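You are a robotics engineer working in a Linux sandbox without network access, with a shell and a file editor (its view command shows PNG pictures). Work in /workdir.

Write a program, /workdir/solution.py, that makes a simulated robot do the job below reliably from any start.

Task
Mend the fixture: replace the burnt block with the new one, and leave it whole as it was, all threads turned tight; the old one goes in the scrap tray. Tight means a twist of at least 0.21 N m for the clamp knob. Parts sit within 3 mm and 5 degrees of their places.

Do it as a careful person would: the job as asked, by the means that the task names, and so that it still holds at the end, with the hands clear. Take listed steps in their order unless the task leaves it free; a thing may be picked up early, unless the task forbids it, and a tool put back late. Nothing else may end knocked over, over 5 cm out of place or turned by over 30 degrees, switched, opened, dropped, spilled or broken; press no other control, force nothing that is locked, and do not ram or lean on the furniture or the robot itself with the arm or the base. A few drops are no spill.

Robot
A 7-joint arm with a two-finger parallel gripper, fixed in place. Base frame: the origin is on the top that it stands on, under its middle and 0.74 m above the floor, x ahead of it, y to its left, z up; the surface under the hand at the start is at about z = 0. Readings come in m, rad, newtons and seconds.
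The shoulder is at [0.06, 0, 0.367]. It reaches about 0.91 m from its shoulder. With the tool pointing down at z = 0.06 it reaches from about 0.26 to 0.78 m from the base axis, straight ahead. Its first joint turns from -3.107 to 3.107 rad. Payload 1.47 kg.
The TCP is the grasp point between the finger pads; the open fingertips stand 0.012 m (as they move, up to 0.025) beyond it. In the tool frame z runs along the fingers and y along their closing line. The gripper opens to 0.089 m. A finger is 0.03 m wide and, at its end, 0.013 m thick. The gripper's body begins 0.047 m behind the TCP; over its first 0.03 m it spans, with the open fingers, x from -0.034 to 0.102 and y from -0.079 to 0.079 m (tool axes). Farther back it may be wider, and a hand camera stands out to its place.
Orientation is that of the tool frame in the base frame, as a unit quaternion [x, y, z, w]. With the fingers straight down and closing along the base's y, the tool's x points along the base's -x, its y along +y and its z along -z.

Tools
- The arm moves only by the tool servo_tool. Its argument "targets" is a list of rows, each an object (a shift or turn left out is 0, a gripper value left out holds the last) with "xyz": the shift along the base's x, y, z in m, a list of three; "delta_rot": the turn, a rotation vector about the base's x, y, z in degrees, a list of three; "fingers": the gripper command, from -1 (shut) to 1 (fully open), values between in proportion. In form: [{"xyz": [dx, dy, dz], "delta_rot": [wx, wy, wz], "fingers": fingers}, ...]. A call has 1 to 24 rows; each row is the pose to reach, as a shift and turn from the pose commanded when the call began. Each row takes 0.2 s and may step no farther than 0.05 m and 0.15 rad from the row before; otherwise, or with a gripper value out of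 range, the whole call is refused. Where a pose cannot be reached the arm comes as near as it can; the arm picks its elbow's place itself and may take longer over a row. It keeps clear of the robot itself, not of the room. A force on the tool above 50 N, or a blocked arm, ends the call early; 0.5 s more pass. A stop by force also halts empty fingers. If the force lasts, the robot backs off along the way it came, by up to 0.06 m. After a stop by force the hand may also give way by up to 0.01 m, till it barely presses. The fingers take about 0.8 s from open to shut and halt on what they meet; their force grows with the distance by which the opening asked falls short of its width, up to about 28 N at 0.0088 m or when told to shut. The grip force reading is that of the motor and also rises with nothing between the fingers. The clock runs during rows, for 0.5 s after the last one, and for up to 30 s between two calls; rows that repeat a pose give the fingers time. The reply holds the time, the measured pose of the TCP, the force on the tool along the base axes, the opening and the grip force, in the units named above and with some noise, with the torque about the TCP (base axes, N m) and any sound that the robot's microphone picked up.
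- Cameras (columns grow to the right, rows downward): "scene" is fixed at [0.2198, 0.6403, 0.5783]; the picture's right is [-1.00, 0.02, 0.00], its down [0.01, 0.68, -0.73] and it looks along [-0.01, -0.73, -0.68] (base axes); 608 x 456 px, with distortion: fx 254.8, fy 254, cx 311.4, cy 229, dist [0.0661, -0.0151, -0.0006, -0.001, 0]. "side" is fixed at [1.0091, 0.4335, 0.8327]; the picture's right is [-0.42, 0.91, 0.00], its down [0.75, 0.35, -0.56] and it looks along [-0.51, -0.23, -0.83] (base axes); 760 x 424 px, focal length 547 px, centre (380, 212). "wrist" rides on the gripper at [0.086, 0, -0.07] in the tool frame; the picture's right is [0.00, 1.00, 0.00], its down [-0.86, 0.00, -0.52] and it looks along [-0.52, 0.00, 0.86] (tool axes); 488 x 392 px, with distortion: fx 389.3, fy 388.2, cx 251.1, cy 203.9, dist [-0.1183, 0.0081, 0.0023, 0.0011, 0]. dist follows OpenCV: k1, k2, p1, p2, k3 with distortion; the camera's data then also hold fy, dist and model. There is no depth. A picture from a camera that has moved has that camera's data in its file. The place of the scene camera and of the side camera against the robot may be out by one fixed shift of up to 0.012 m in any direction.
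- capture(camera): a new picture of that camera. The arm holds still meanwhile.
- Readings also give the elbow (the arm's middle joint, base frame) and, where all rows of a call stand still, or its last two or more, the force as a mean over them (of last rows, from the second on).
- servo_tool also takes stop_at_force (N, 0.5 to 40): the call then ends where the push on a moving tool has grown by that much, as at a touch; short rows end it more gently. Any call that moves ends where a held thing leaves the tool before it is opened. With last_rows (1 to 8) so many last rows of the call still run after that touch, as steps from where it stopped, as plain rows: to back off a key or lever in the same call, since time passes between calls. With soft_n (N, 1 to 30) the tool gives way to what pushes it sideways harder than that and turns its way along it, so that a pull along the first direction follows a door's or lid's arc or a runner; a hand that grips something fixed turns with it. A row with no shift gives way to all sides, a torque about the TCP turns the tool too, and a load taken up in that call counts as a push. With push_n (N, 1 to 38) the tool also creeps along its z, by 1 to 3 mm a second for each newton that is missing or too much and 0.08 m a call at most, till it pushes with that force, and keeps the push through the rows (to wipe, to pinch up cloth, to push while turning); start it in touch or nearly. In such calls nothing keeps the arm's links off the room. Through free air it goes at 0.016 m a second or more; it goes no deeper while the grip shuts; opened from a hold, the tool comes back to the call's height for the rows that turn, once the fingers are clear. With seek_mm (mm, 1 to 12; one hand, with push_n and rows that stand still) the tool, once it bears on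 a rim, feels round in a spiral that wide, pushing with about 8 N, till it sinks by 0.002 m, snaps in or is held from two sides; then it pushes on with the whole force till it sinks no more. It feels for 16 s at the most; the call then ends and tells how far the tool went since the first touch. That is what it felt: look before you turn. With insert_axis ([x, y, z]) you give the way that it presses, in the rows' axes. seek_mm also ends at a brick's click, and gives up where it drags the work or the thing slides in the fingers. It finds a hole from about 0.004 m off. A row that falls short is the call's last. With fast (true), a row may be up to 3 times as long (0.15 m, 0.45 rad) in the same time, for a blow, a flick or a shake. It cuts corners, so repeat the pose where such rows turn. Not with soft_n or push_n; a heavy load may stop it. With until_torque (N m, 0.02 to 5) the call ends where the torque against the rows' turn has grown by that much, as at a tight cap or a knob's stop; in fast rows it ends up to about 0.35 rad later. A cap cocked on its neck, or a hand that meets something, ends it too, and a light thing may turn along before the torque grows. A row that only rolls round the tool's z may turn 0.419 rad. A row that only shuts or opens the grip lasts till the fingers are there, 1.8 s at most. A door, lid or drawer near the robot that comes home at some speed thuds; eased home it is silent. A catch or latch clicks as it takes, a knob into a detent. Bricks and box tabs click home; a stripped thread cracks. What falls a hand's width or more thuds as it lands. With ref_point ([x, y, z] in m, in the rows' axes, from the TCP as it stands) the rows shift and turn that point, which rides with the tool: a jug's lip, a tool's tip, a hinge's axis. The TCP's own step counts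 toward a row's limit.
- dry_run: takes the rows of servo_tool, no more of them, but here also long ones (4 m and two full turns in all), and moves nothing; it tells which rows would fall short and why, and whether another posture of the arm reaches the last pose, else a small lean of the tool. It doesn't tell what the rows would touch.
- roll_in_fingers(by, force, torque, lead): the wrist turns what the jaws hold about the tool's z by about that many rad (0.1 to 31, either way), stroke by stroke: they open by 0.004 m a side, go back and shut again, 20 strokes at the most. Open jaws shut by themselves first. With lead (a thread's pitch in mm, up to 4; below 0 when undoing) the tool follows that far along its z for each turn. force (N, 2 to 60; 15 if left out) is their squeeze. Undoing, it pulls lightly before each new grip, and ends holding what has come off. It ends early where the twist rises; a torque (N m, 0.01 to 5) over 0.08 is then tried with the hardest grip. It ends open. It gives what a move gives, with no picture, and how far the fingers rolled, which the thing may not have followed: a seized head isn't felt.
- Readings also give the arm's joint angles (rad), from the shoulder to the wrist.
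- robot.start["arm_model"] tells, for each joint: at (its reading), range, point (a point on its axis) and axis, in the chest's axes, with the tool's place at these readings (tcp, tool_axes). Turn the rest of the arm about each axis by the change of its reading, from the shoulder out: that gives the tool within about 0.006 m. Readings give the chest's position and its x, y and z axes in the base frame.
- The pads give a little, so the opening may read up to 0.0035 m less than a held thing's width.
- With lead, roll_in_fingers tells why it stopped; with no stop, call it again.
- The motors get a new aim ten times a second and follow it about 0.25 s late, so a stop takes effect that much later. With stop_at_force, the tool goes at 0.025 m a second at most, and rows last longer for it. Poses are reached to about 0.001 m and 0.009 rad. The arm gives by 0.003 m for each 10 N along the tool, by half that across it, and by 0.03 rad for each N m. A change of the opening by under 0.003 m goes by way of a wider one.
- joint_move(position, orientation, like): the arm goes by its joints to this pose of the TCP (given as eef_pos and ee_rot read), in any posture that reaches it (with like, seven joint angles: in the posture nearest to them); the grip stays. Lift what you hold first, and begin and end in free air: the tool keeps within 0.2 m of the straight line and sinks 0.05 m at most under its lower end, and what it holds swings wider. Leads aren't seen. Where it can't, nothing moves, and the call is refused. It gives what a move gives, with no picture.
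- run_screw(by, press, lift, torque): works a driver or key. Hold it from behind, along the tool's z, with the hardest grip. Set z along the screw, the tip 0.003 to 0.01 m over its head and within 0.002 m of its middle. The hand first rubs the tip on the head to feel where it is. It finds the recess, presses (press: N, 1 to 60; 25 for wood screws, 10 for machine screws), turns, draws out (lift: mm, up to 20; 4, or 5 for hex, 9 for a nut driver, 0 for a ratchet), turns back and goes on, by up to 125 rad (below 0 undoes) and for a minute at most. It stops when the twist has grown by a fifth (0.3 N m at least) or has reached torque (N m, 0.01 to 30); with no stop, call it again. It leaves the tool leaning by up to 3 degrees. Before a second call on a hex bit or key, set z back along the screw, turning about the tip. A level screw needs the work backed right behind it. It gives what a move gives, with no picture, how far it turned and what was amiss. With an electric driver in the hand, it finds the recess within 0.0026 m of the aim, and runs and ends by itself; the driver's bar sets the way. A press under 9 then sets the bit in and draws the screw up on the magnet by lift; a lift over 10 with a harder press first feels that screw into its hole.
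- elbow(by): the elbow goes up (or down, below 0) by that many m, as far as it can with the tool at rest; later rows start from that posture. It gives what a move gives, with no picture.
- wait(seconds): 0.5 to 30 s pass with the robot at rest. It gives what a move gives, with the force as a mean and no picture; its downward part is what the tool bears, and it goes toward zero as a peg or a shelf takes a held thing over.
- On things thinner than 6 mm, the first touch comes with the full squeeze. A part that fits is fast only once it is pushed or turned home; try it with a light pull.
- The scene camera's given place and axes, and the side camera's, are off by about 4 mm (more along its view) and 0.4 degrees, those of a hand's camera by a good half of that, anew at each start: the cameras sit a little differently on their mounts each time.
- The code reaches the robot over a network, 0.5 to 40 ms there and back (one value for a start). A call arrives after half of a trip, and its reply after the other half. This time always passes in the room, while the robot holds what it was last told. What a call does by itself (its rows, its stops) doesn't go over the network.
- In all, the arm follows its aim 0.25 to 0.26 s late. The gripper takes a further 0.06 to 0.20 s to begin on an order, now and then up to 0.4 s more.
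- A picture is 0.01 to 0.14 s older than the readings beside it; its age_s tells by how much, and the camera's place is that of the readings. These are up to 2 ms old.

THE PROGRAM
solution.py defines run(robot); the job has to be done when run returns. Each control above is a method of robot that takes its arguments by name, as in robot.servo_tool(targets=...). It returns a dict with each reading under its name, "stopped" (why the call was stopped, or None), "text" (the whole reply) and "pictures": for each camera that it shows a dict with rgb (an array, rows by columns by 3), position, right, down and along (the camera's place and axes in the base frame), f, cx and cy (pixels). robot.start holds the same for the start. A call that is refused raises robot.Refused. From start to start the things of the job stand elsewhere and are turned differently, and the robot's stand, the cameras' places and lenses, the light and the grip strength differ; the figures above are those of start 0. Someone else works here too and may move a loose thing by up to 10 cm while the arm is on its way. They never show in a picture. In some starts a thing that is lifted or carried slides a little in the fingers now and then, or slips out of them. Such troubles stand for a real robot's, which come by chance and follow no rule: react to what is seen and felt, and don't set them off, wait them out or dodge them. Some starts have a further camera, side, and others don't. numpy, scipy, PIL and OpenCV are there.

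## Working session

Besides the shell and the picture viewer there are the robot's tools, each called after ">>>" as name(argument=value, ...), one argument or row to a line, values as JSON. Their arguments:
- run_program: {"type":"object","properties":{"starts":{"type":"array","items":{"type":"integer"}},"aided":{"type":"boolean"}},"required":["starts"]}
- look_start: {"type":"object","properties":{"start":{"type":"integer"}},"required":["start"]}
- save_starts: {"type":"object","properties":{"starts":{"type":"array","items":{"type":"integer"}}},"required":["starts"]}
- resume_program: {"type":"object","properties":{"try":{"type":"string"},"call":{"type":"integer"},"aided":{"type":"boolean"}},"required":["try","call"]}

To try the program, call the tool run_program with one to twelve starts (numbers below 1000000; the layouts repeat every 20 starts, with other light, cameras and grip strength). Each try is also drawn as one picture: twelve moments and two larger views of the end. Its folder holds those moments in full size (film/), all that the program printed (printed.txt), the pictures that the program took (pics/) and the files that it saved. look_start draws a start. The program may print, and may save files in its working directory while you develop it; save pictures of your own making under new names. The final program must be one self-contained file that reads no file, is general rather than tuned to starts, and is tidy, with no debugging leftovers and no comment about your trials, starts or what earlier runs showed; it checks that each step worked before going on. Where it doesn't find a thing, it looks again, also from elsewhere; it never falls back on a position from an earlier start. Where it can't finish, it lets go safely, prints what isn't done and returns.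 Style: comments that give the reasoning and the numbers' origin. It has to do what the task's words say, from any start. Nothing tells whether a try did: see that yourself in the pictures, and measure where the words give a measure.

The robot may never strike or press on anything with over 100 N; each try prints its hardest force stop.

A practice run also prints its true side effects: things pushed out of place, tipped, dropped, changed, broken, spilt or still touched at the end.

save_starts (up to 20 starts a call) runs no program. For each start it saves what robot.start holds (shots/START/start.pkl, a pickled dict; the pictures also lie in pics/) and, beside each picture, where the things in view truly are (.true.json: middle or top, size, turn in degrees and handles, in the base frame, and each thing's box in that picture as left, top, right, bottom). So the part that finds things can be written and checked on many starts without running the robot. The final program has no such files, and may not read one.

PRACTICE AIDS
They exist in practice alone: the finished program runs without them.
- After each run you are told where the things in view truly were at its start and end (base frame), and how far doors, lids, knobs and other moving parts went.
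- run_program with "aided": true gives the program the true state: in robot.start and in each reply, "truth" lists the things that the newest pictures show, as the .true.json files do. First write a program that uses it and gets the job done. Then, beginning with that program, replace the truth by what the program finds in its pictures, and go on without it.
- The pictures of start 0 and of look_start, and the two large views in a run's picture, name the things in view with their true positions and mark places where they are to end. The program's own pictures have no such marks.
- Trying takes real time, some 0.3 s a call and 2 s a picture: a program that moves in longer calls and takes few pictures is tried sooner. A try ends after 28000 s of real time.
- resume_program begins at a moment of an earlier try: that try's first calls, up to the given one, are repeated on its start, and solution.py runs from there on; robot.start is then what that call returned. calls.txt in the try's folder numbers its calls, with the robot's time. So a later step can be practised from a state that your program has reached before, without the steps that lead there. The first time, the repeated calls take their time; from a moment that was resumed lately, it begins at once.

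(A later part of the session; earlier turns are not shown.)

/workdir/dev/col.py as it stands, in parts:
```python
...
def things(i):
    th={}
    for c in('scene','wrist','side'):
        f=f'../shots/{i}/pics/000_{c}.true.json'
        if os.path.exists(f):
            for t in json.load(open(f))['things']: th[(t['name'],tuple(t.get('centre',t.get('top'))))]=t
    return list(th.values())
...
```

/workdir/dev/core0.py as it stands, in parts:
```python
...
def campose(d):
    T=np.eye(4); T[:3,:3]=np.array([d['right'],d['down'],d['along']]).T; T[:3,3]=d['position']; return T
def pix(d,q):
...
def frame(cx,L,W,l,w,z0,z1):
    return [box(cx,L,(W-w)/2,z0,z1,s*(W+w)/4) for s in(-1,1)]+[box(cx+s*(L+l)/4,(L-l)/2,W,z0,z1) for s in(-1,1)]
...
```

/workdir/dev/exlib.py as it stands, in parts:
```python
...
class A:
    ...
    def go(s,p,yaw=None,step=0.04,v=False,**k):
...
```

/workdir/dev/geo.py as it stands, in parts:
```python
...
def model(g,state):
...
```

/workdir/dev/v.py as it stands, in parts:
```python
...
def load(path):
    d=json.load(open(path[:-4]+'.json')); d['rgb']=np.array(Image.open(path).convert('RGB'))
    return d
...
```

View /tmp/a.png

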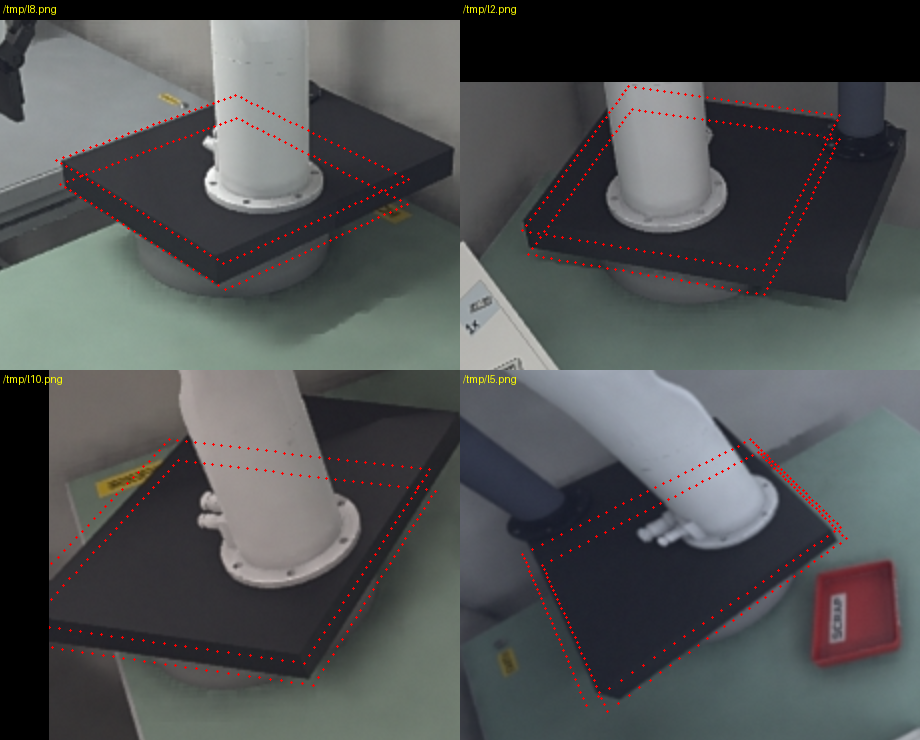

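```bash
cd /workdir/dev; cat > p1_vision.py <<'EOF'
"""Mend the test fixture: swap its burnt block for the new one.

The order is the leaflet's, first backwards and then forwards: knob off, guide
plate off, burnt block into the scrap tray, new block in, plate on, knob tight.

Things are found by colour, then measured by fitting their edges to pictures of
the hand camera, which is first calibrated on the bolted-down fixture. Whatever
is loose is looked at again just before it is gripped, measured again in the
fingers before it is fitted, and checked after it is let go.

Units are metres and radians. A pose is a 4 x 4 matrix; a thing's own frame
lies in the middle of its foot, with x along its length and z up.
"""
import itertools

import cv2
import numpy as np
from numpy.linalg import inv, norm
from scipy.spatial import ConvexHull, cKDTree
from scipy.spatial.transform import Rotation

MM = 1e-3
DEG = np.pi / 180
UP = np.array([0.0, 0.0, 1.0])


# ---------------------------------------------------------------- poses

def pose(xyz=(0, 0, 0), turn=(0, 0, 0)):
    """The pose of a shift and a rotation vector."""
    T = np.eye(4)
    T[:3, :3] = cv2.Rodrigues(np.array(turn, float))[0]
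    T[:3, 3] = xyz
    return T


def level(x, y, yaw, z=0.0):
    return pose((x, y, z), (0, 0, yaw))


def pointing_down(xyz, yaw):
    """A tool pose with the fingers down; the camera looks along the heading yaw."""
    return pose(xyz, (0, 0, yaw)) @ pose(turn=(0, np.pi, 0))


def apply(T, points):
    return np.asarray(points) @ T[:3, :3].T + T[:3, 3]


def raised(T, by):
    return pose((0, 0, by)) @ T


def nudged(T, step, about=(0, 0, 0)):
    """T shifted and turned along the base axes, about a point of its own frame."""
    centre = apply(T, about)
    return pose(centre + step[:3], step[3:6]) @ pose(-centre) @ T


def turn_between(A, B):
    return Rotation.from_matrix(B[:3, :3] @ A[:3, :3].T).as_rotvec()


def heading(T):
    return np.arctan2(T[1, 0], T[0, 0])


def tilt(T):
    return np.arccos(np.clip(T[2, 2], -1, 1))


def wrapped(angle, period=2 * np.pi):
    return (angle + period / 2) % period - period / 2


def unit(v):
    return v / np.maximum(norm(v, axis=-1, keepdims=True), 1e-12)


def grid(*axes):
    return np.array(list(itertools.product(*axes)), float)


# ---------------------------------------------------------------- shapes

class Solid:
    """A convex body, given by its corners in millimetres."""

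    def __init__(self, corners):
        self.corners = np.array(corners, float) * MM
        self.planes = np.unique(ConvexHull(self.corners).equations.round(7), axis=0)

    def distance(self, points):
        """A lower bound on the distance of points from it; negative inside."""
        return (points @ self.planes[:, :3].T + self.planes[:, 3]).max(-1)

    def blocks(self, points, eye, behind=False):
        """Which points it hides from the eye (with behind: or is the backdrop of)."""
        height = points @ self.planes[:, :3].T + self.planes[:, 3] + 0.1 * MM
        rate = unit(eye - points) @ self.planes[:, :3].T
        rate[np.abs(rate) < 1e-9] = 1e-9
        cut = -height / rate
        enter = np.where(rate < 0, cut, -np.inf).max(1)
        leave = np.where(rate > 0, cut, np.inf).min(1)
        return leave > (enter if behind else np.maximum(enter, 0))


def box(length, width, z0, z1, x=0, y=0):
    return Solid(grid((x - length / 2, x + length / 2), (y - width / 2, y + width / 2), (z0, z1)))


def circle(diameter, z, sides=24):
    angle = np.arange(sides) * 2 * np.pi / sides
    return np.c_[diameter / 2 * np.cos(angle), diameter / 2 * np.sin(angle), np.full(sides, z)]


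def turned(*rings):
    """A body of revolution from (diameter, height) pairs."""
    return Solid(np.vstack([circle(d, z) for d, z in rings]))


def rectangle(length, width, z, x=0):
    return np.array([(x + i * length / 2, j * width / 2, z) for i, j in ((-1, -1), (1, -1), (1, 1), (-1, 1))])


def along_loop(corners, spacing):
    """Evenly spaced points on a closed polygon, and its direction at each."""
    sides = np.roll(corners, -1, 0) - corners
    ends = np.cumsum(norm(sides, axis=1))
    at = np.arange(spacing / 2, ends[-1], spacing)
    k = np.searchsorted(ends, at)
    way = unit(sides)[k]
    return corners[k] + sides[k] - way * (ends[k] - at)[:, None], way


class Shape:
    """A thing as convex solids, plus the creases (closed loops, mm) that show on it."""

    def __init__(self, colour, solids, creases=(), is_round=False):
        self.colour, self.solids, self.is_round = colour, solids, is_round
        self.creases = [np.array(loop) * MM for loop in creases]
        self.corners = np.vstack([s.corners for s in solids])
        self.middle = (self.corners.min(0) + self.corners.max(0)) / 2
        self.size = np.ptp(self.corners, axis=0)

    def lowest(self, T):
        return apply(T, self.corners)[:, 2].min()

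    def edges(self, view, T):
        """Points of the edges that the view should show, and the edges' directions."""
        to_camera = inv(view.pose) @ T
        eye = inv(to_camera)[:3, 3]
        spacing = 3 * norm(eye - self.middle) / view.focal[0]       # about every third pixel
        points, ways = [], []
        for solid in self.solids:
            q = apply(to_camera, solid.corners)
            rim = cv2.convexHull((q[:, :2] / np.maximum(q[:, 2:], 1e-3)).astype('f'), returnPoints=False)
            p, w = along_loop(solid.corners[rim.ravel()], spacing)
            keep = np.ones(len(p), bool)
            for other in self.solids:
                if other is not solid:      # the round knob is black on black against itself
                    keep &= ~other.blocks(p, eye, behind=self.is_round)
            points.append(p[keep])
            ways.append(w[keep])
        outline = cKDTree(view.pixels(apply(T, np.vstack(points))))
        for loop in self.creases:
            p, w = along_loop(loop, spacing)
            keep = outline.query(view.pixels(apply(T, p)))[0] > 4   # closer edges blur into one
            for solid in self.solids:
                if solid.distance(loop).max() > -0.5 * MM:          # a recess is not hidden by its host
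                    keep &= ~solid.blocks(p, eye)
            points.append(p[keep])
            ways.append(w[keep])
        points, ways = np.vstack(points), np.vstack(ways)
        keep = view.shows(apply(T, points))
        return points[keep], ways[keep]


# The parts' sizes (mm) were measured in pictures of the hand camera.
POCKET_X = 52           # both pockets, from the stud
POCKET_FLOOR = 16       # the top of the base
RIM_TOP = 21
PLATE_SEAT = 30         # the plate lies on the blocks' shoulders and the stud's collar
KNOB_SEAT = 42
STUD_TOP = 54
THREAD_START = 49.5     # height of the knob's foot when it rests on the first turn
PITCH = 1.25            # an M8 stud
TRAY_FLOOR = 4
FLAT_CLUTTER = 10       # the exchange stand, 9 mm, is the only thing not modelled

BASE = box(188, 88, 0, POCKET_FLOOR)
BLOCK = Shape('orange', [box(44, 30, 0, 14), box(30, 18, 14, 20)],
              [rectangle(44, 30, 14), rectangle(30, 18, 20)])
PLATE = Shape('white', [box(174, 54, 0, 12)],
              [rectangle(174, 54, 12), circle(9.8, 12)]
              + [rectangle(33, 21, 7, x) for x in (-POCKET_X, POCKET_X)])
KNOB = Shape('black', [turned((18, 0), (18, 12)), turned((30, 12), (31, 26), (22, 29), (6, 30))], is_round=True)
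TRAY = Shape('red', [box(130, 110, 0, 28)])
FIXTURE = Shape('blue', [BASE, box(174, 54, PLATE_SEAT, KNOB_SEAT)],
                [rectangle(174, 54, KNOB_SEAT)]
                + [rectangle(33, 21, PLATE_SEAT + 7, x) for x in (-POCKET_X, POCKET_X)])
# The leaflet is a board that leans back by 30 degrees over its foot; its front faces -y.
LEAFLET = Shape('white', [Solid([(x, y, z) for x in (-210, 210) for y, z in ((-97, 0), (-93, 0), (54, 265), (58, 263))]),
                          box(420, 193, 0, 3)])


def fingertip(opening):
    """How far the fingertips stand beyond the TCP (felt on the bench at six openings)."""
    return np.interp(opening, np.array([0, 18, 31, 53, 71, 89]) * MM,
                     np.array([24.3, 25.2, 24.9, 22.9, 18.6, 12.4]) * MM)


def finger_solids(opening):
    """Each finger's pad and, behind it, its wider links, in the tool frame."""
    tip, half = fingertip(opening) / MM, opening / 2 / MM
    return [solid for side in (-1, 1) for solid in (
        box(32, 14, tip - 60, tip, y=side * (half + 7)),
        box(36, 30, tip - 65, tip - 28, y=side * (half + 19)))]


# ---------------------------------------------------------------- pictures

def camera_pose(picture):
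    T = np.eye(4)
    T[:3, :3] = Rotation.from_matrix(np.array([picture[k] for k in ('right', 'down', 'along')]).T).as_matrix()
    T[:3, 3] = picture['position']
    return T


def colour_masks(rgb):
    """Sort the pixels by colour, with the green bench mat as white balance and grey card."""
    smooth = cv2.GaussianBlur(rgb.astype('f'), (0, 0), 1.0) + 4
    ratios = np.log(smooth[..., 1:2] / smooth[..., ::2])            # log G/R and log G/B
    greenish = (ratios.mean(2) > 0.05) & (ratios[..., 0] > 0.03) & (np.abs(ratios[..., 1] - 0.07) < 0.13)
    mat_ratios, mat_light = np.array([0.14, 0.07]), 140.0           # the mat in neutral light
    if greenish.mean() > 0.02:
        mat_ratios = np.median(ratios[greenish], axis=0)
        mat_light = np.median(smooth[..., 1][greenish])
    a, b = np.moveaxis(ratios - mat_ratios, 2, 0)                   # the mat is at 0, grey at (-0.13, -0.07)
    light = smooth.max(2) / mat_light
    mat = (a + b > -0.9 * mat_ratios.mean()) & (a > -0.09) & (np.abs(b) < 0.12) & (light > 0.3)
    blue = (b < -0.17) & (a > -0.06) & (light > 0.3)
    red, green, blue_part = np.exp(-a - 0.14), 1.0, np.exp(-b - 0.07)
    hue = (red - green) / np.maximum(red - blue_part, 1e-3)         # yellow 0.1, orange 0.45, red 1
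    vivid = red - np.minimum(blue_part, green) > 0.25 * red
    return {'mat': mat, 'blue': blue,
            'orange': vivid & (hue > 0.27) & (hue < 0.72),
            'red': vivid & (hue > 0.8) & (red > 1.3),
            'white': ~mat & ~blue & ~vivid & (light > 0.72),
            'black': ~mat & ~vivid & (light < 0.66)}


class View:
    """A picture with its camera. For the hand camera also the tool's pose and the fingers."""

    def __init__(self, picture, mount=None, correction=None, opening=0.0):
        self.rgb = np.asarray(picture['rgb'])[..., :3]
        self.height, self.width = self.rgb.shape[:2]
        self.focal = np.array([picture['f'], picture.get('fy', picture['f'])], float)
        self.centre = np.array([picture['cx'], picture['cy']], float)
        self.lens = np.array(picture.get('dist', np.zeros(5)), float)
        self.given = self.pose = camera_pose(picture)
        self.masks = colour_masks(self.rgb)
        self.fingers, self.tool = [], None
        self.open = np.ones((self.height, self.width), bool)        # where no finger is in the way
        if mount is not None:
            self.pose = self.given @ correction
            self.tool = self.given @ inv(mount)
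            self.fingers = finger_solids(opening)
            self.open = ~self.silhouette(self.fingers, self.tool, grow=5)

    def lens_pixels(self, q):
        """Pixels of points in the camera's frame (OpenCV's lens model)."""
        x, y = np.moveaxis(q[..., :2] / np.maximum(q[..., 2:], 1e-3), -1, 0)
        k1, k2, p1, p2, k3 = self.lens
        # The polynomial folds back far outside the picture, so it is held at the corners' radius.
        r2 = np.minimum(x * x + y * y, 1.3 * np.sum((self.centre / self.focal) ** 2))
        gain = 1 + r2 * (k1 + r2 * (k2 + r2 * k3))
        bent = np.stack([x * gain + 2 * p1 * x * y + p2 * (r2 + 2 * x * x),
                         y * gain + 2 * p2 * x * y + p1 * (r2 + 2 * y * y)], -1)
        return np.clip(bent * self.focal + self.centre, -4000, 4000)

    def pixels(self, points):
        return self.lens_pixels(apply(inv(self.pose), points))

    def point_at(self, pixel, z):
        """Where a pixel's ray meets the height z; None if it doesn't."""
        matrix = np.array([[self.focal[0], 0, self.centre[0]], [0, self.focal[1], self.centre[1]], [0, 0, 1]])
        flat = cv2.undistortPoints(np.array([[pixel]], float), matrix, self.lens).ravel()
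        ray = self.pose[:3, :3] @ np.r_[flat, 1]
        return self.pose[:3, 3] + ray * (z - self.pose[2, 3]) / ray[2] if ray[2] < -0.1 else None

    def inside(self, uv, border):
        return (uv >= border).all(-1) & (uv <= (self.width - 1 - border, self.height - 1 - border)).all(-1)

    def shows(self, points):
        """Which points are in the picture and not behind a finger."""
        seen = self.inside(self.pixels(points), 5)
        if self.fingers:
            back = inv(self.tool)
            for finger in self.fingers:
                seen &= ~finger.blocks(apply(back, points), apply(back, self.pose[:3, 3]))
        return seen

    def sample(self, colour, points):
        """For each point: whether it is in view, and whether it has that colour there."""
        uv = self.pixels(points)
        u, v = np.moveaxis(np.clip(uv.round().astype(int), 0, (self.width - 1, self.height - 1)), -1, 0)
        seen = self.inside(uv, 1) & self.open[v, u]
        return seen, seen & self.masks[colour][v, u]

    def silhouette(self, solids, T, grow=0):
        canvas = np.zeros((self.height, self.width), np.uint8)
        to_camera = inv(self.pose) @ T
        for solid in solids:
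            uv = self.lens_pixels(apply(to_camera, solid.corners))
            cv2.fillConvexPoly(canvas, cv2.convexHull((uv * 8).astype(np.int32)), 1, shift=3)
        if grow:
            canvas = cv2.dilate(canvas, np.ones((2 * grow + 1,) * 2, np.uint8))
        return canvas.view(bool)

    def find_edges(self, uv, normal, reach):
        """The offset (px) and strength of the best colour step within reach, across each edge point."""
        steps = np.arange(-reach - 1.5, reach + 1.51, 0.5)
        image, profile = self.rgb.astype('f'), 0
        for aside in (-1.5, 0, 1.5):            # averaged along the edge against the grain
            at = (uv + aside * normal[:, ::-1] * (1, -1))[:, None] + steps[:, None] * normal[:, None]
            profile = profile + cv2.remap(image, at.astype('f'), None, cv2.INTER_CUBIC,
                                          borderMode=cv2.BORDER_REPLICATE) / 3
        slope = norm(profile[:, 2:] - profile[:, :-2], axis=2)
        before, here, after, steps = slope[:, :-2], slope[:, 1:-1], slope[:, 2:], steps[2:-2]
        peaks = here * ((here > before) & (here >= after))
        best = np.arange(len(uv)), (peaks * np.exp(-0.5 * (steps / reach) ** 2)).argmax(1)
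        vertex = 0.25 * (before - after) / np.minimum(before - 2 * here + after, -1e-6)
        return steps[best[1]] + np.clip(vertex[best], -0.25, 0.25), peaks[best]


# ---------------------------------------------------------------- fitting

EDGE_CONTRAST = 6       # grey levels a pixel; the mat's own grain stays below this


def edge_matches(shape, view, T, reach):
    """Model edge points, the picture's edges next to them, their normals, and how many were sought."""
    points, ways = shape.edges(view, T)
    if not len(points):
        return points, np.zeros((0, 2)), np.zeros((0, 2)), 0
    uv = view.pixels(apply(T, points))
    normal = unit(view.pixels(apply(T, points + 0.1 * MM * ways)) - uv)[:, ::-1] * (1, -1)
    offset, strength = view.find_edges(uv, normal, reach)
    found = strength > EDGE_CONTRAST
    return points[found], (uv + offset[:, None] * normal)[found], normal[found], len(points)


def agreement(shape, views, T):
    """The share of the shape's edges that lie on an edge of the picture, in the worst view."""
    shares = []
    for view in views:
        points, uv, _, sought = edge_matches(shape, view, T, 3)
        shares.append(np.sum(norm(view.pixels(apply(T, points)) - uv, axis=1) < 1.2) / max(sought, 20))
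    return min(shares)


def fit_edges(shape, views, model, spread, reaches=(7, 5, 3, 2, 2)):
    """Robust Gauss-Newton on edge distances. model(x) sets the cameras and returns the
    thing's pose; spread is how far each entry of x may be expected to stray from 0."""
    spread = np.array(spread, float)
    x = np.zeros(len(spread))

    def misses(x):
        T = model(x * spread)
        return np.concatenate([((view.pixels(apply(T, p)) - uv) * n).sum(1)
                               for view, (p, uv, n, _) in zip(views, matches)])

    for reach in reaches:
        T = model(x * spread)
        matches = [edge_matches(shape, view, T, reach) for view in views]
        if sum(len(m[0]) for m in matches) < 12:
            break
        miss = misses(x)
        slope = np.stack([(misses(x + 1e-3 * e) - miss) / 1e-3 for e in np.eye(len(x))], 1)
        step = np.zeros(len(x))
        for _ in range(6):
            # Neighbouring points err together, so each counts as good to 2 px only.
            weighted = slope.T / (1 + ((miss + slope @ step) / (0.3 * reach)) ** 2) / 2 ** 2
            step = -np.linalg.solve(weighted @ slope + np.eye(len(x)), weighted @ miss + x)
        x = x + step
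    return model(x * spread)


LYING_FLAT = (20 * MM, 20 * MM, 0.05 * MM, 0.03 * DEG, 0.03 * DEG, 20 * DEG)
ANY_WAY = (20 * MM,) * 3 + (20 * DEG,) * 3


def fit_pose(shape, views, T, spread, **options):
    return fit_edges(shape, views, lambda x: nudged(T, x, shape.middle), spread, **options)


def climb(score, T, steps, about=(0, 0, 0), halvings=3):
    """Pattern search for the pose of highest score; steps are rows of shift and turn."""
    best = score(T)
    for halving in range(halvings):
        for _ in range(12):
            start = best
            for step, sign in itertools.product(steps, (1, -1)):
                trial = nudged(T, sign * step / 2 ** halving, about)
                value = score(trial)
                if value > best:
                    best, T = value, trial
            if best == start:
                break
    return best, T


def blobs(view, shape, ignore=None):
    """Patches of the shape's colour and about its size: (filled mask, its middle in space)."""
    mask = view.masks[shape.colour] & view.open
    if ignore is not None:
        mask = mask & ~ignore
    mask = cv2.morphologyEx(mask.astype(np.uint8), cv2.MORPH_OPEN, np.ones((2, 2), np.uint8))
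    # Scorch marks, labels and the plate cut a thing's colour into pieces; join those within about 15 mm.
    gap = int(np.clip(15 * MM * view.focal[0] / view.pose[2, 3], 3, 25)) if shape in (BLOCK, FIXTURE) else 3
    joined = cv2.morphologyEx(mask, cv2.MORPH_CLOSE, cv2.getStructuringElement(cv2.MORPH_ELLIPSE, (gap | 1,) * 2))
    for contour in cv2.findContours(joined, cv2.RETR_EXTERNAL, cv2.CHAIN_APPROX_SIMPLE)[0]:
        hull = cv2.convexHull(contour)
        moments = cv2.moments(hull)
        if moments['m00'] < 20:
            continue
        point = view.point_at(np.array([moments['m10'], moments['m01']]) / moments['m00'], shape.middle[2])
        if point is None or norm(point[:2]) > 1.0:      # well out of the arm's reach
            continue
        depth = apply(inv(view.pose), point)[2]
        if 0.25 < moments['m00'] * (depth / view.focal[0]) ** 2 / (shape.size[0] * shape.size[1]) < 4:
            yield cv2.fillConvexPoly(np.zeros_like(mask), hull, 1).view(bool), point


def fit_blob(shape, view, blob, point, rest=np.eye(4), any_height=False):
    """The pose, lying as in rest, whose silhouette best covers the blob; and their overlap (0 to 1)."""
    area = np.count_nonzero(blob & view.open)

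    def overlap(T):
        drawn = view.silhouette(shape.solids, T) & view.open
        both = np.count_nonzero(drawn & blob)
        return both / max(np.count_nonzero(drawn) + area - both, 1)

    rest = raised(rest, -shape.lowest(rest))
    rest = pose(-apply(rest, shape.middle) * (1, 1, 0)) @ rest
    T = max((level(*point[:2], yaw) @ rest for yaw in np.arange(24) * 15 * DEG), key=overlap)
    stride = shape.size[0] / 15
    steps = [(stride, 0, 0, 0, 0, 0), (0, stride, 0, 0, 0, 0), (0, 0, 0, 0, 0, 8 * DEG)]
    if any_height:
        steps.append((*(10 * MM * unit(view.pose[:3, 3] - point)), 0, 0, 0))
    return climb(overlap, T, np.array(steps), shape.middle)


def sightings(shape, views, least_overlap, ignore=lambda view: None):
    """Rough poses of all that could be the shape standing on the mat, the likeliest first."""
    found = []
    ring = along_loop(rectangle(*(shape.size[:2] + 80 * MM), 0), 10 * MM)[0]
    for view in views:
        for blob, point in blobs(view, shape, ignore(view)):
            overlap, T = fit_blob(shape, view, blob, point)
            seen, mat = view.sample('mat', apply(T, ring))      # drawings and other benches have no mat round them
            if overlap > least_overlap and mat.sum() > 0.25 * seen.sum():
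                found.append((overlap + 0.3 * mat.mean(), T))
    return [T for _, T in sorted(found, key=lambda entry: -entry[0])]


def find_leaflet(views, fixture):
    """The leaflet's pose: no mat shows within its outline, and mat shows all round its foot."""
    board = np.array([(x, -95 + 0.575 * z, z) for x, z in grid(np.linspace(-195, 195, 9), (15, 70, 130, 190, 250))])
    within = np.vstack([board, grid(np.linspace(-195, 195, 9), (-82, 0, 82), (0,))]) * MM
    around = along_loop(rectangle(450, 223, 0), 25)[0] * MM

    def scores(x, y, yaw):
        def placed(p):
            c, s = np.cos(yaw)[:, None], np.sin(yaw)[:, None]
            return np.stack([x[:, None] + c * p[:, 0] - s * p[:, 1], y[:, None] + s * p[:, 0] + c * p[:, 1],
                             np.broadcast_to(p[:, 2], (len(x), len(p)))], -1)
        inner, outer = placed(within), placed(around)
        through = np.any([view.sample('mat', inner)[1] for view in views], axis=0)
        beside = np.any([view.sample('mat', outer)[1] for view in views], axis=0)
        paper = np.any([view.sample('white', inner[:, :len(board)])[1] for view in views], axis=0)
        return beside.mean(1) - 2 * through.mean(1) + 0.3 * paper.mean(1)

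    # It is there to be read at work, so it is near the fixture and turned its way.
    reach, bearing, askew = grid(np.arange(0.18, 0.5, 0.02), np.arange(0, 360, 4) * DEG, np.arange(-48, 49, 6) * DEG).T
    x, y = fixture[0, 3] + reach * np.cos(bearing), fixture[1, 3] + reach * np.sin(bearing)
    yaw = bearing - np.pi / 2 + askew
    rough = np.concatenate([scores(x[k], y[k], yaw[k]) for k in np.array_split(np.arange(len(x)), 20)])
    fine = []
    for k in np.argsort(-rough)[:20]:
        near = (x[k], y[k], yaw[k]) + grid(*[np.linspace(-1, 1, 7)] * 3) * (0.015, 0.015, 4 * DEG)
        values = scores(*near.T)
        best = near[values >= values.max() - 0.01].mean(0)
        outline = np.mean([agreement(LEAFLET, [view], fit_pose(LEAFLET, [view], level(*best), LYING_FLAT))
                           for view in views]) if k == rough.argmax() and False else 0
        fine.append((values.max() + outline, best))
    value, best = max(fine, key=lambda entry: entry[0])
    return value, level(*best)
EOF
cat > t1.py <<'EOF'
from p1_vision import *
import pickle,time,sys
from col import things
LEAF={}
for i in [k for k in range(40) if k!=22]:
    for t in things(i):
        if t['name']=='fixture leaflet': LEAF[i%20]=t
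for i in [k for k in range(40) if k!=22]:
    s=pickle.load(open(f'../shots/{i}/start.pkl','rb')); th=things(i)+things(i%20)
    tool=np.eye(4); tool[:3,:3]=Rotation.from_quat(s['ee_rot']).as_matrix(); tool[:3,3]=s['eef_pos']
    mount=inv(tool)@camera_pose(s['pictures']['wrist'])
    V={c:View(p) if c!='wrist' else View(p,mount,np.eye(4),s['width']) for c,p in s['pictures'].items()}
    out=f'{i:2d}'; t0=time.time()
    for name,shape,lo in(('guide plate',FIXTURE,.5),('scrap tray',TRAY,.5),('block',BLOCK,.4)):
        tr=[t for t in th if t['name']==name and (name!='block' or t['centre'][2]<.02)]
        S=sightings(shape,[V['scene']],lo)
        if name=='guide plate': F=S[0]
        if not tr: out+=f' | {name[:5]} ? {len(S)}'; continue
        e=[(round(norm(T[:2,3]-tr[0]['centre'][:2])*1000),round(wrapped(heading(T)-tr[0]['yaw']*DEG,np.pi)/DEG)) for T in S]
        out+=f' | {name[:5]} {e[:3]}'
    t1=time.time(); v,L=find_leaflet([V['scene'],V['wrist']],F); t=LEAF.get(i%20)
    out+=f' | leaf {v:.2f} '+(str((round(norm(L[:2,3]-t['centre'][:2])*1000),round(wrapped(heading(L)-t['yaw']*DEG)/DEG))) if t else '?')
    print(out,f'{t1-t0:.1f} {time.time()-t1:.1f}')
print(mount.round(4))
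EOF
python3 t1.py
```

```text
 0 | guide [(2, -1)] | scrap [(3, 2)] | block [(5, -3)] | leaf 0.85 (5, 1) 0.1 3.0Traceback (most recent call last):
  File "/workdir/dev/t1.py", line 17, in <module>
    if name=='guide plate': F=S[0]
                              ~^^^
IndexError: list index out of range
```

```bash
cd /workdir/dev; sed -i "s/if name=='guide plate': F=S\[0\]/if name=='guide plate': F=level(*tr[0]['centre'][:2],0)/" t1.py; python3 t1.py
```

```text
 0 | guide [(2, -1)] | scrap [(3, 2)] | block [(5, -3)] | leaf 0.85 (5, 0) 0.2 3.0
 1 | guide [] | scrap ? 1 | block [(5, -3), (151, -67)] | leaf 0.65 (603, 171) 0.1 2.4
 2 | guide [] | scrap [(15, 0)] | block [(13, 2)] | leaf 0.84 ? 0.2 2.2
 3 | guide [(5, -3)] | scrap ? 1 | block [(2, 1)] | leaf 0.82 ? 0.2 2.4
 4 | guide [(6, -3)] | scrap ? 1 | block [(14, 16), (267, -46)] | leaf 1.11 (8, -2) 0.3 2.9
 5 | guide [] | scrap [(3, 1)] | block [(10, 1), (140, -82)] | leaf 0.69 (594, -175) 0.2 2.7
 6 | guide [(11, -2)] | scrap ? 1 | block [(11, -14)] | leaf 1.13 (2, -1) 0.1 2.7
 7 | guide [(6, 0)] | scrap [(3, 0)] | block [(7, 3), (134, -57)] | leaf 0.78 ? 0.2 2.8
 8 | guide [] | scrap ? 1 | block [(14, -4)] | leaf 0.77 (13, -1) 0.4 2.7
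 9 | guide [(633, -22)] | scrap ? 1 | block [(8, 7), (192, 22)] | leaf 0.66 ? 0.4 2.8
10 | guide [(25, 1)] | scrap ? 1 | block [(19, 7)] | leaf 1.04 (16, 0) 0.2 3.1
11 | guide [] | scrap [(10, 1)] | block [(9, 2), (228, 71)] | leaf 0.65 (633, 172) 0.2 2.9
12 | guide [(11, 4)] | scrap [(25, 6)] | block [(12, 2)] | leaf 0.79 (28, -1) 0.2 2.8
13 | guide [(3, -4)] | scrap [(6, 1)] | block [(12, 16)] | leaf 0.83 (15, 2) 0.2 2.7
14 | guide [] | scrap ? 1 | block [(14, 4), (154, 19)] | leaf 0.79 (20, -2) 0.3 2.8
15 | guide [] | scrap [(8, 0)] | block [(6, -10)] | leaf 0.77 (2, -2) 0.2 2.9
16 | guide [] | scrap ? 1 | block [(2, -13)] | leaf 0.83 (2, 1) 0.5 2.9
17 | guide [] | scrap [(6, -1)] | block [(5, 9), (112, -21)] | leaf 0.81 (11, -3) 0.4 3.0
18 | guide [] | scrap [(6, 1)] | block [(4, -1)] | leaf 0.89 (6, 0) 0.2 2.8
19 | guide [(10, -12)] | scrap [(11, -1)] | block [(9, -56)] | leaf 0.85 (9, 1) 0.3 2.7
20 | guide [] | scrap [(8, 0)] | block [(5, 8)] | leaf 0.86 (10, 1) 0.1 2.6
21 | guide [] | scrap ? 1 | block [(10, -3), (164, -7)] | leaf 0.99 (6, 0) 0.3 2.7
23 | guide [(4, -5)] | scrap ? 1 | block [(5, 1)] | leaf 0.78 ? 0.3 2.8
24 | guide [] | scrap ? 1 | block [(11, 1), (282, -22)] | leaf 0.72 (23, 1) 0.3 3.0
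25 | guide [] | scrap [(9, -1)] | block [(8, -7), (137, -67)] | leaf 1.02 (7, 0) 0.3 3.3
26 | guide [] | scrap [(6, -1)] | block [(3, 8)] | leaf 0.79 (18, -3) 0.3 3.2
27 | guide [(3, -1)] | scrap [(5, 2)] | block [(2, 3), (145, -87)] | leaf 0.67 ? 0.4 2.9
28 | guide [(12, 1)] | scrap [(18, 1)] | block [(12, 4)] | leaf 0.81 (6, 2) 0.2 3.0
29 | guide [(10, -1), (496, -19)] | scrap ? 1 | block [(12, 7), (201, 18)] | leaf 0.66 ? 0.3 2.8
30 | guide [] | scrap ? 1 | block [(9, -3)] | leaf 0.95 (30, -1) 0.1 2.6
31 | guide [] | scrap [(12, -1)] | block [(10, 6)] | leaf 0.76 (24, 0) 0.2 2.6
32 | guide [(8, 1)] | scrap [(11, -2)] | block [(8, -12)] | leaf 0.89 (5, -1) 0.1 3.0
33 | guide [] | scrap [(15, 1)] | block [(12, 8)] | leaf 0.79 (24, -1) 0.1 2.9
34 | guide [] | scrap [(8, 1)] | block [(8, 4)] | leaf 0.78 (14, -4) 0.2 3.1
35 | guide [] | scrap [(4, 0)] | block [(7, 1)] | leaf 1.10 (4, 1) 0.1 2.3
36 | guide [(14, -10)] | scrap ? 1 | block [(7, -1)] | leaf 0.85 (15, -2) 0.2 2.6
37 | guide [] | scrap [(7, 1)] | block [(4, 0), (120, 62)] | leaf 0.64 (704, -164) 0.1 2.3
38 | guide [] | scrap [(4, -1)] | block [(4, 6)] | leaf 0.79 (13, -1) 0.2 2.7
39 | guide [] | scrap [(4, -3)] | block [(2, -86)] | leaf 0.87 (3, 0) 0.1 2.4
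[[-5.000e-04 -8.559e-01 -5.171e-01  8.540e-02]
 [ 1.000e+00 -4.000e-04 -2.000e-04  3.000e-04]
 [-1.000e-04 -5.171e-01  8.559e-01 -6.940e-02]
 [ 0.000e+00  0.000e+00  0.000e+00  1.000e+00]]
```

```bash
cd /workdir/dev; cat > vm.py <<'EOF'
import numpy as np
COL={'mat':(0,150,0),'blue':(0,0,255),'orange':(255,150,0),'red':(255,0,0),'white':(255,255,255),'black':(0,0,0)}
def vis(v):
    im=np.full(v.rgb.shape,(128,0,128),np.uint8)
    for k,c in COL.items(): im[v.masks[k]]=c
    im[~v.open]=im[~v.open]//2+60
    return im
EOF
python3 -c "
from p1_vision import *
from vm import vis
import pickle
from PIL import Image
R=[]
for i,c in((1,'scene'),(5,'scene'),(37,'scene'),(1,'wrist')):
    s=pickle.load(open(f'../shots/{i}/start.pkl','rb'))
    tool=np.eye(4); tool[:3,:3]=Rotation.from_quat(s['ee_rot']).as_matrix(); tool[:3,3]=s['eef_pos']
    mount=inv(tool)@camera_pose(s['pictures']['wrist']); p=s['pictures'][c]
    v=View(p) if c!='wrist' else View(p,mount,np.eye(4),s['width'])
    R.append(np.vstack([cv2.resize(a,(456,342),interpolation=cv2.INTER_AREA) for a in(v.rgb,vis(v))]))
Image.fromarray(np.hstack(R)).save('/tmp/a.png')
"
```

```text
(no output)
```

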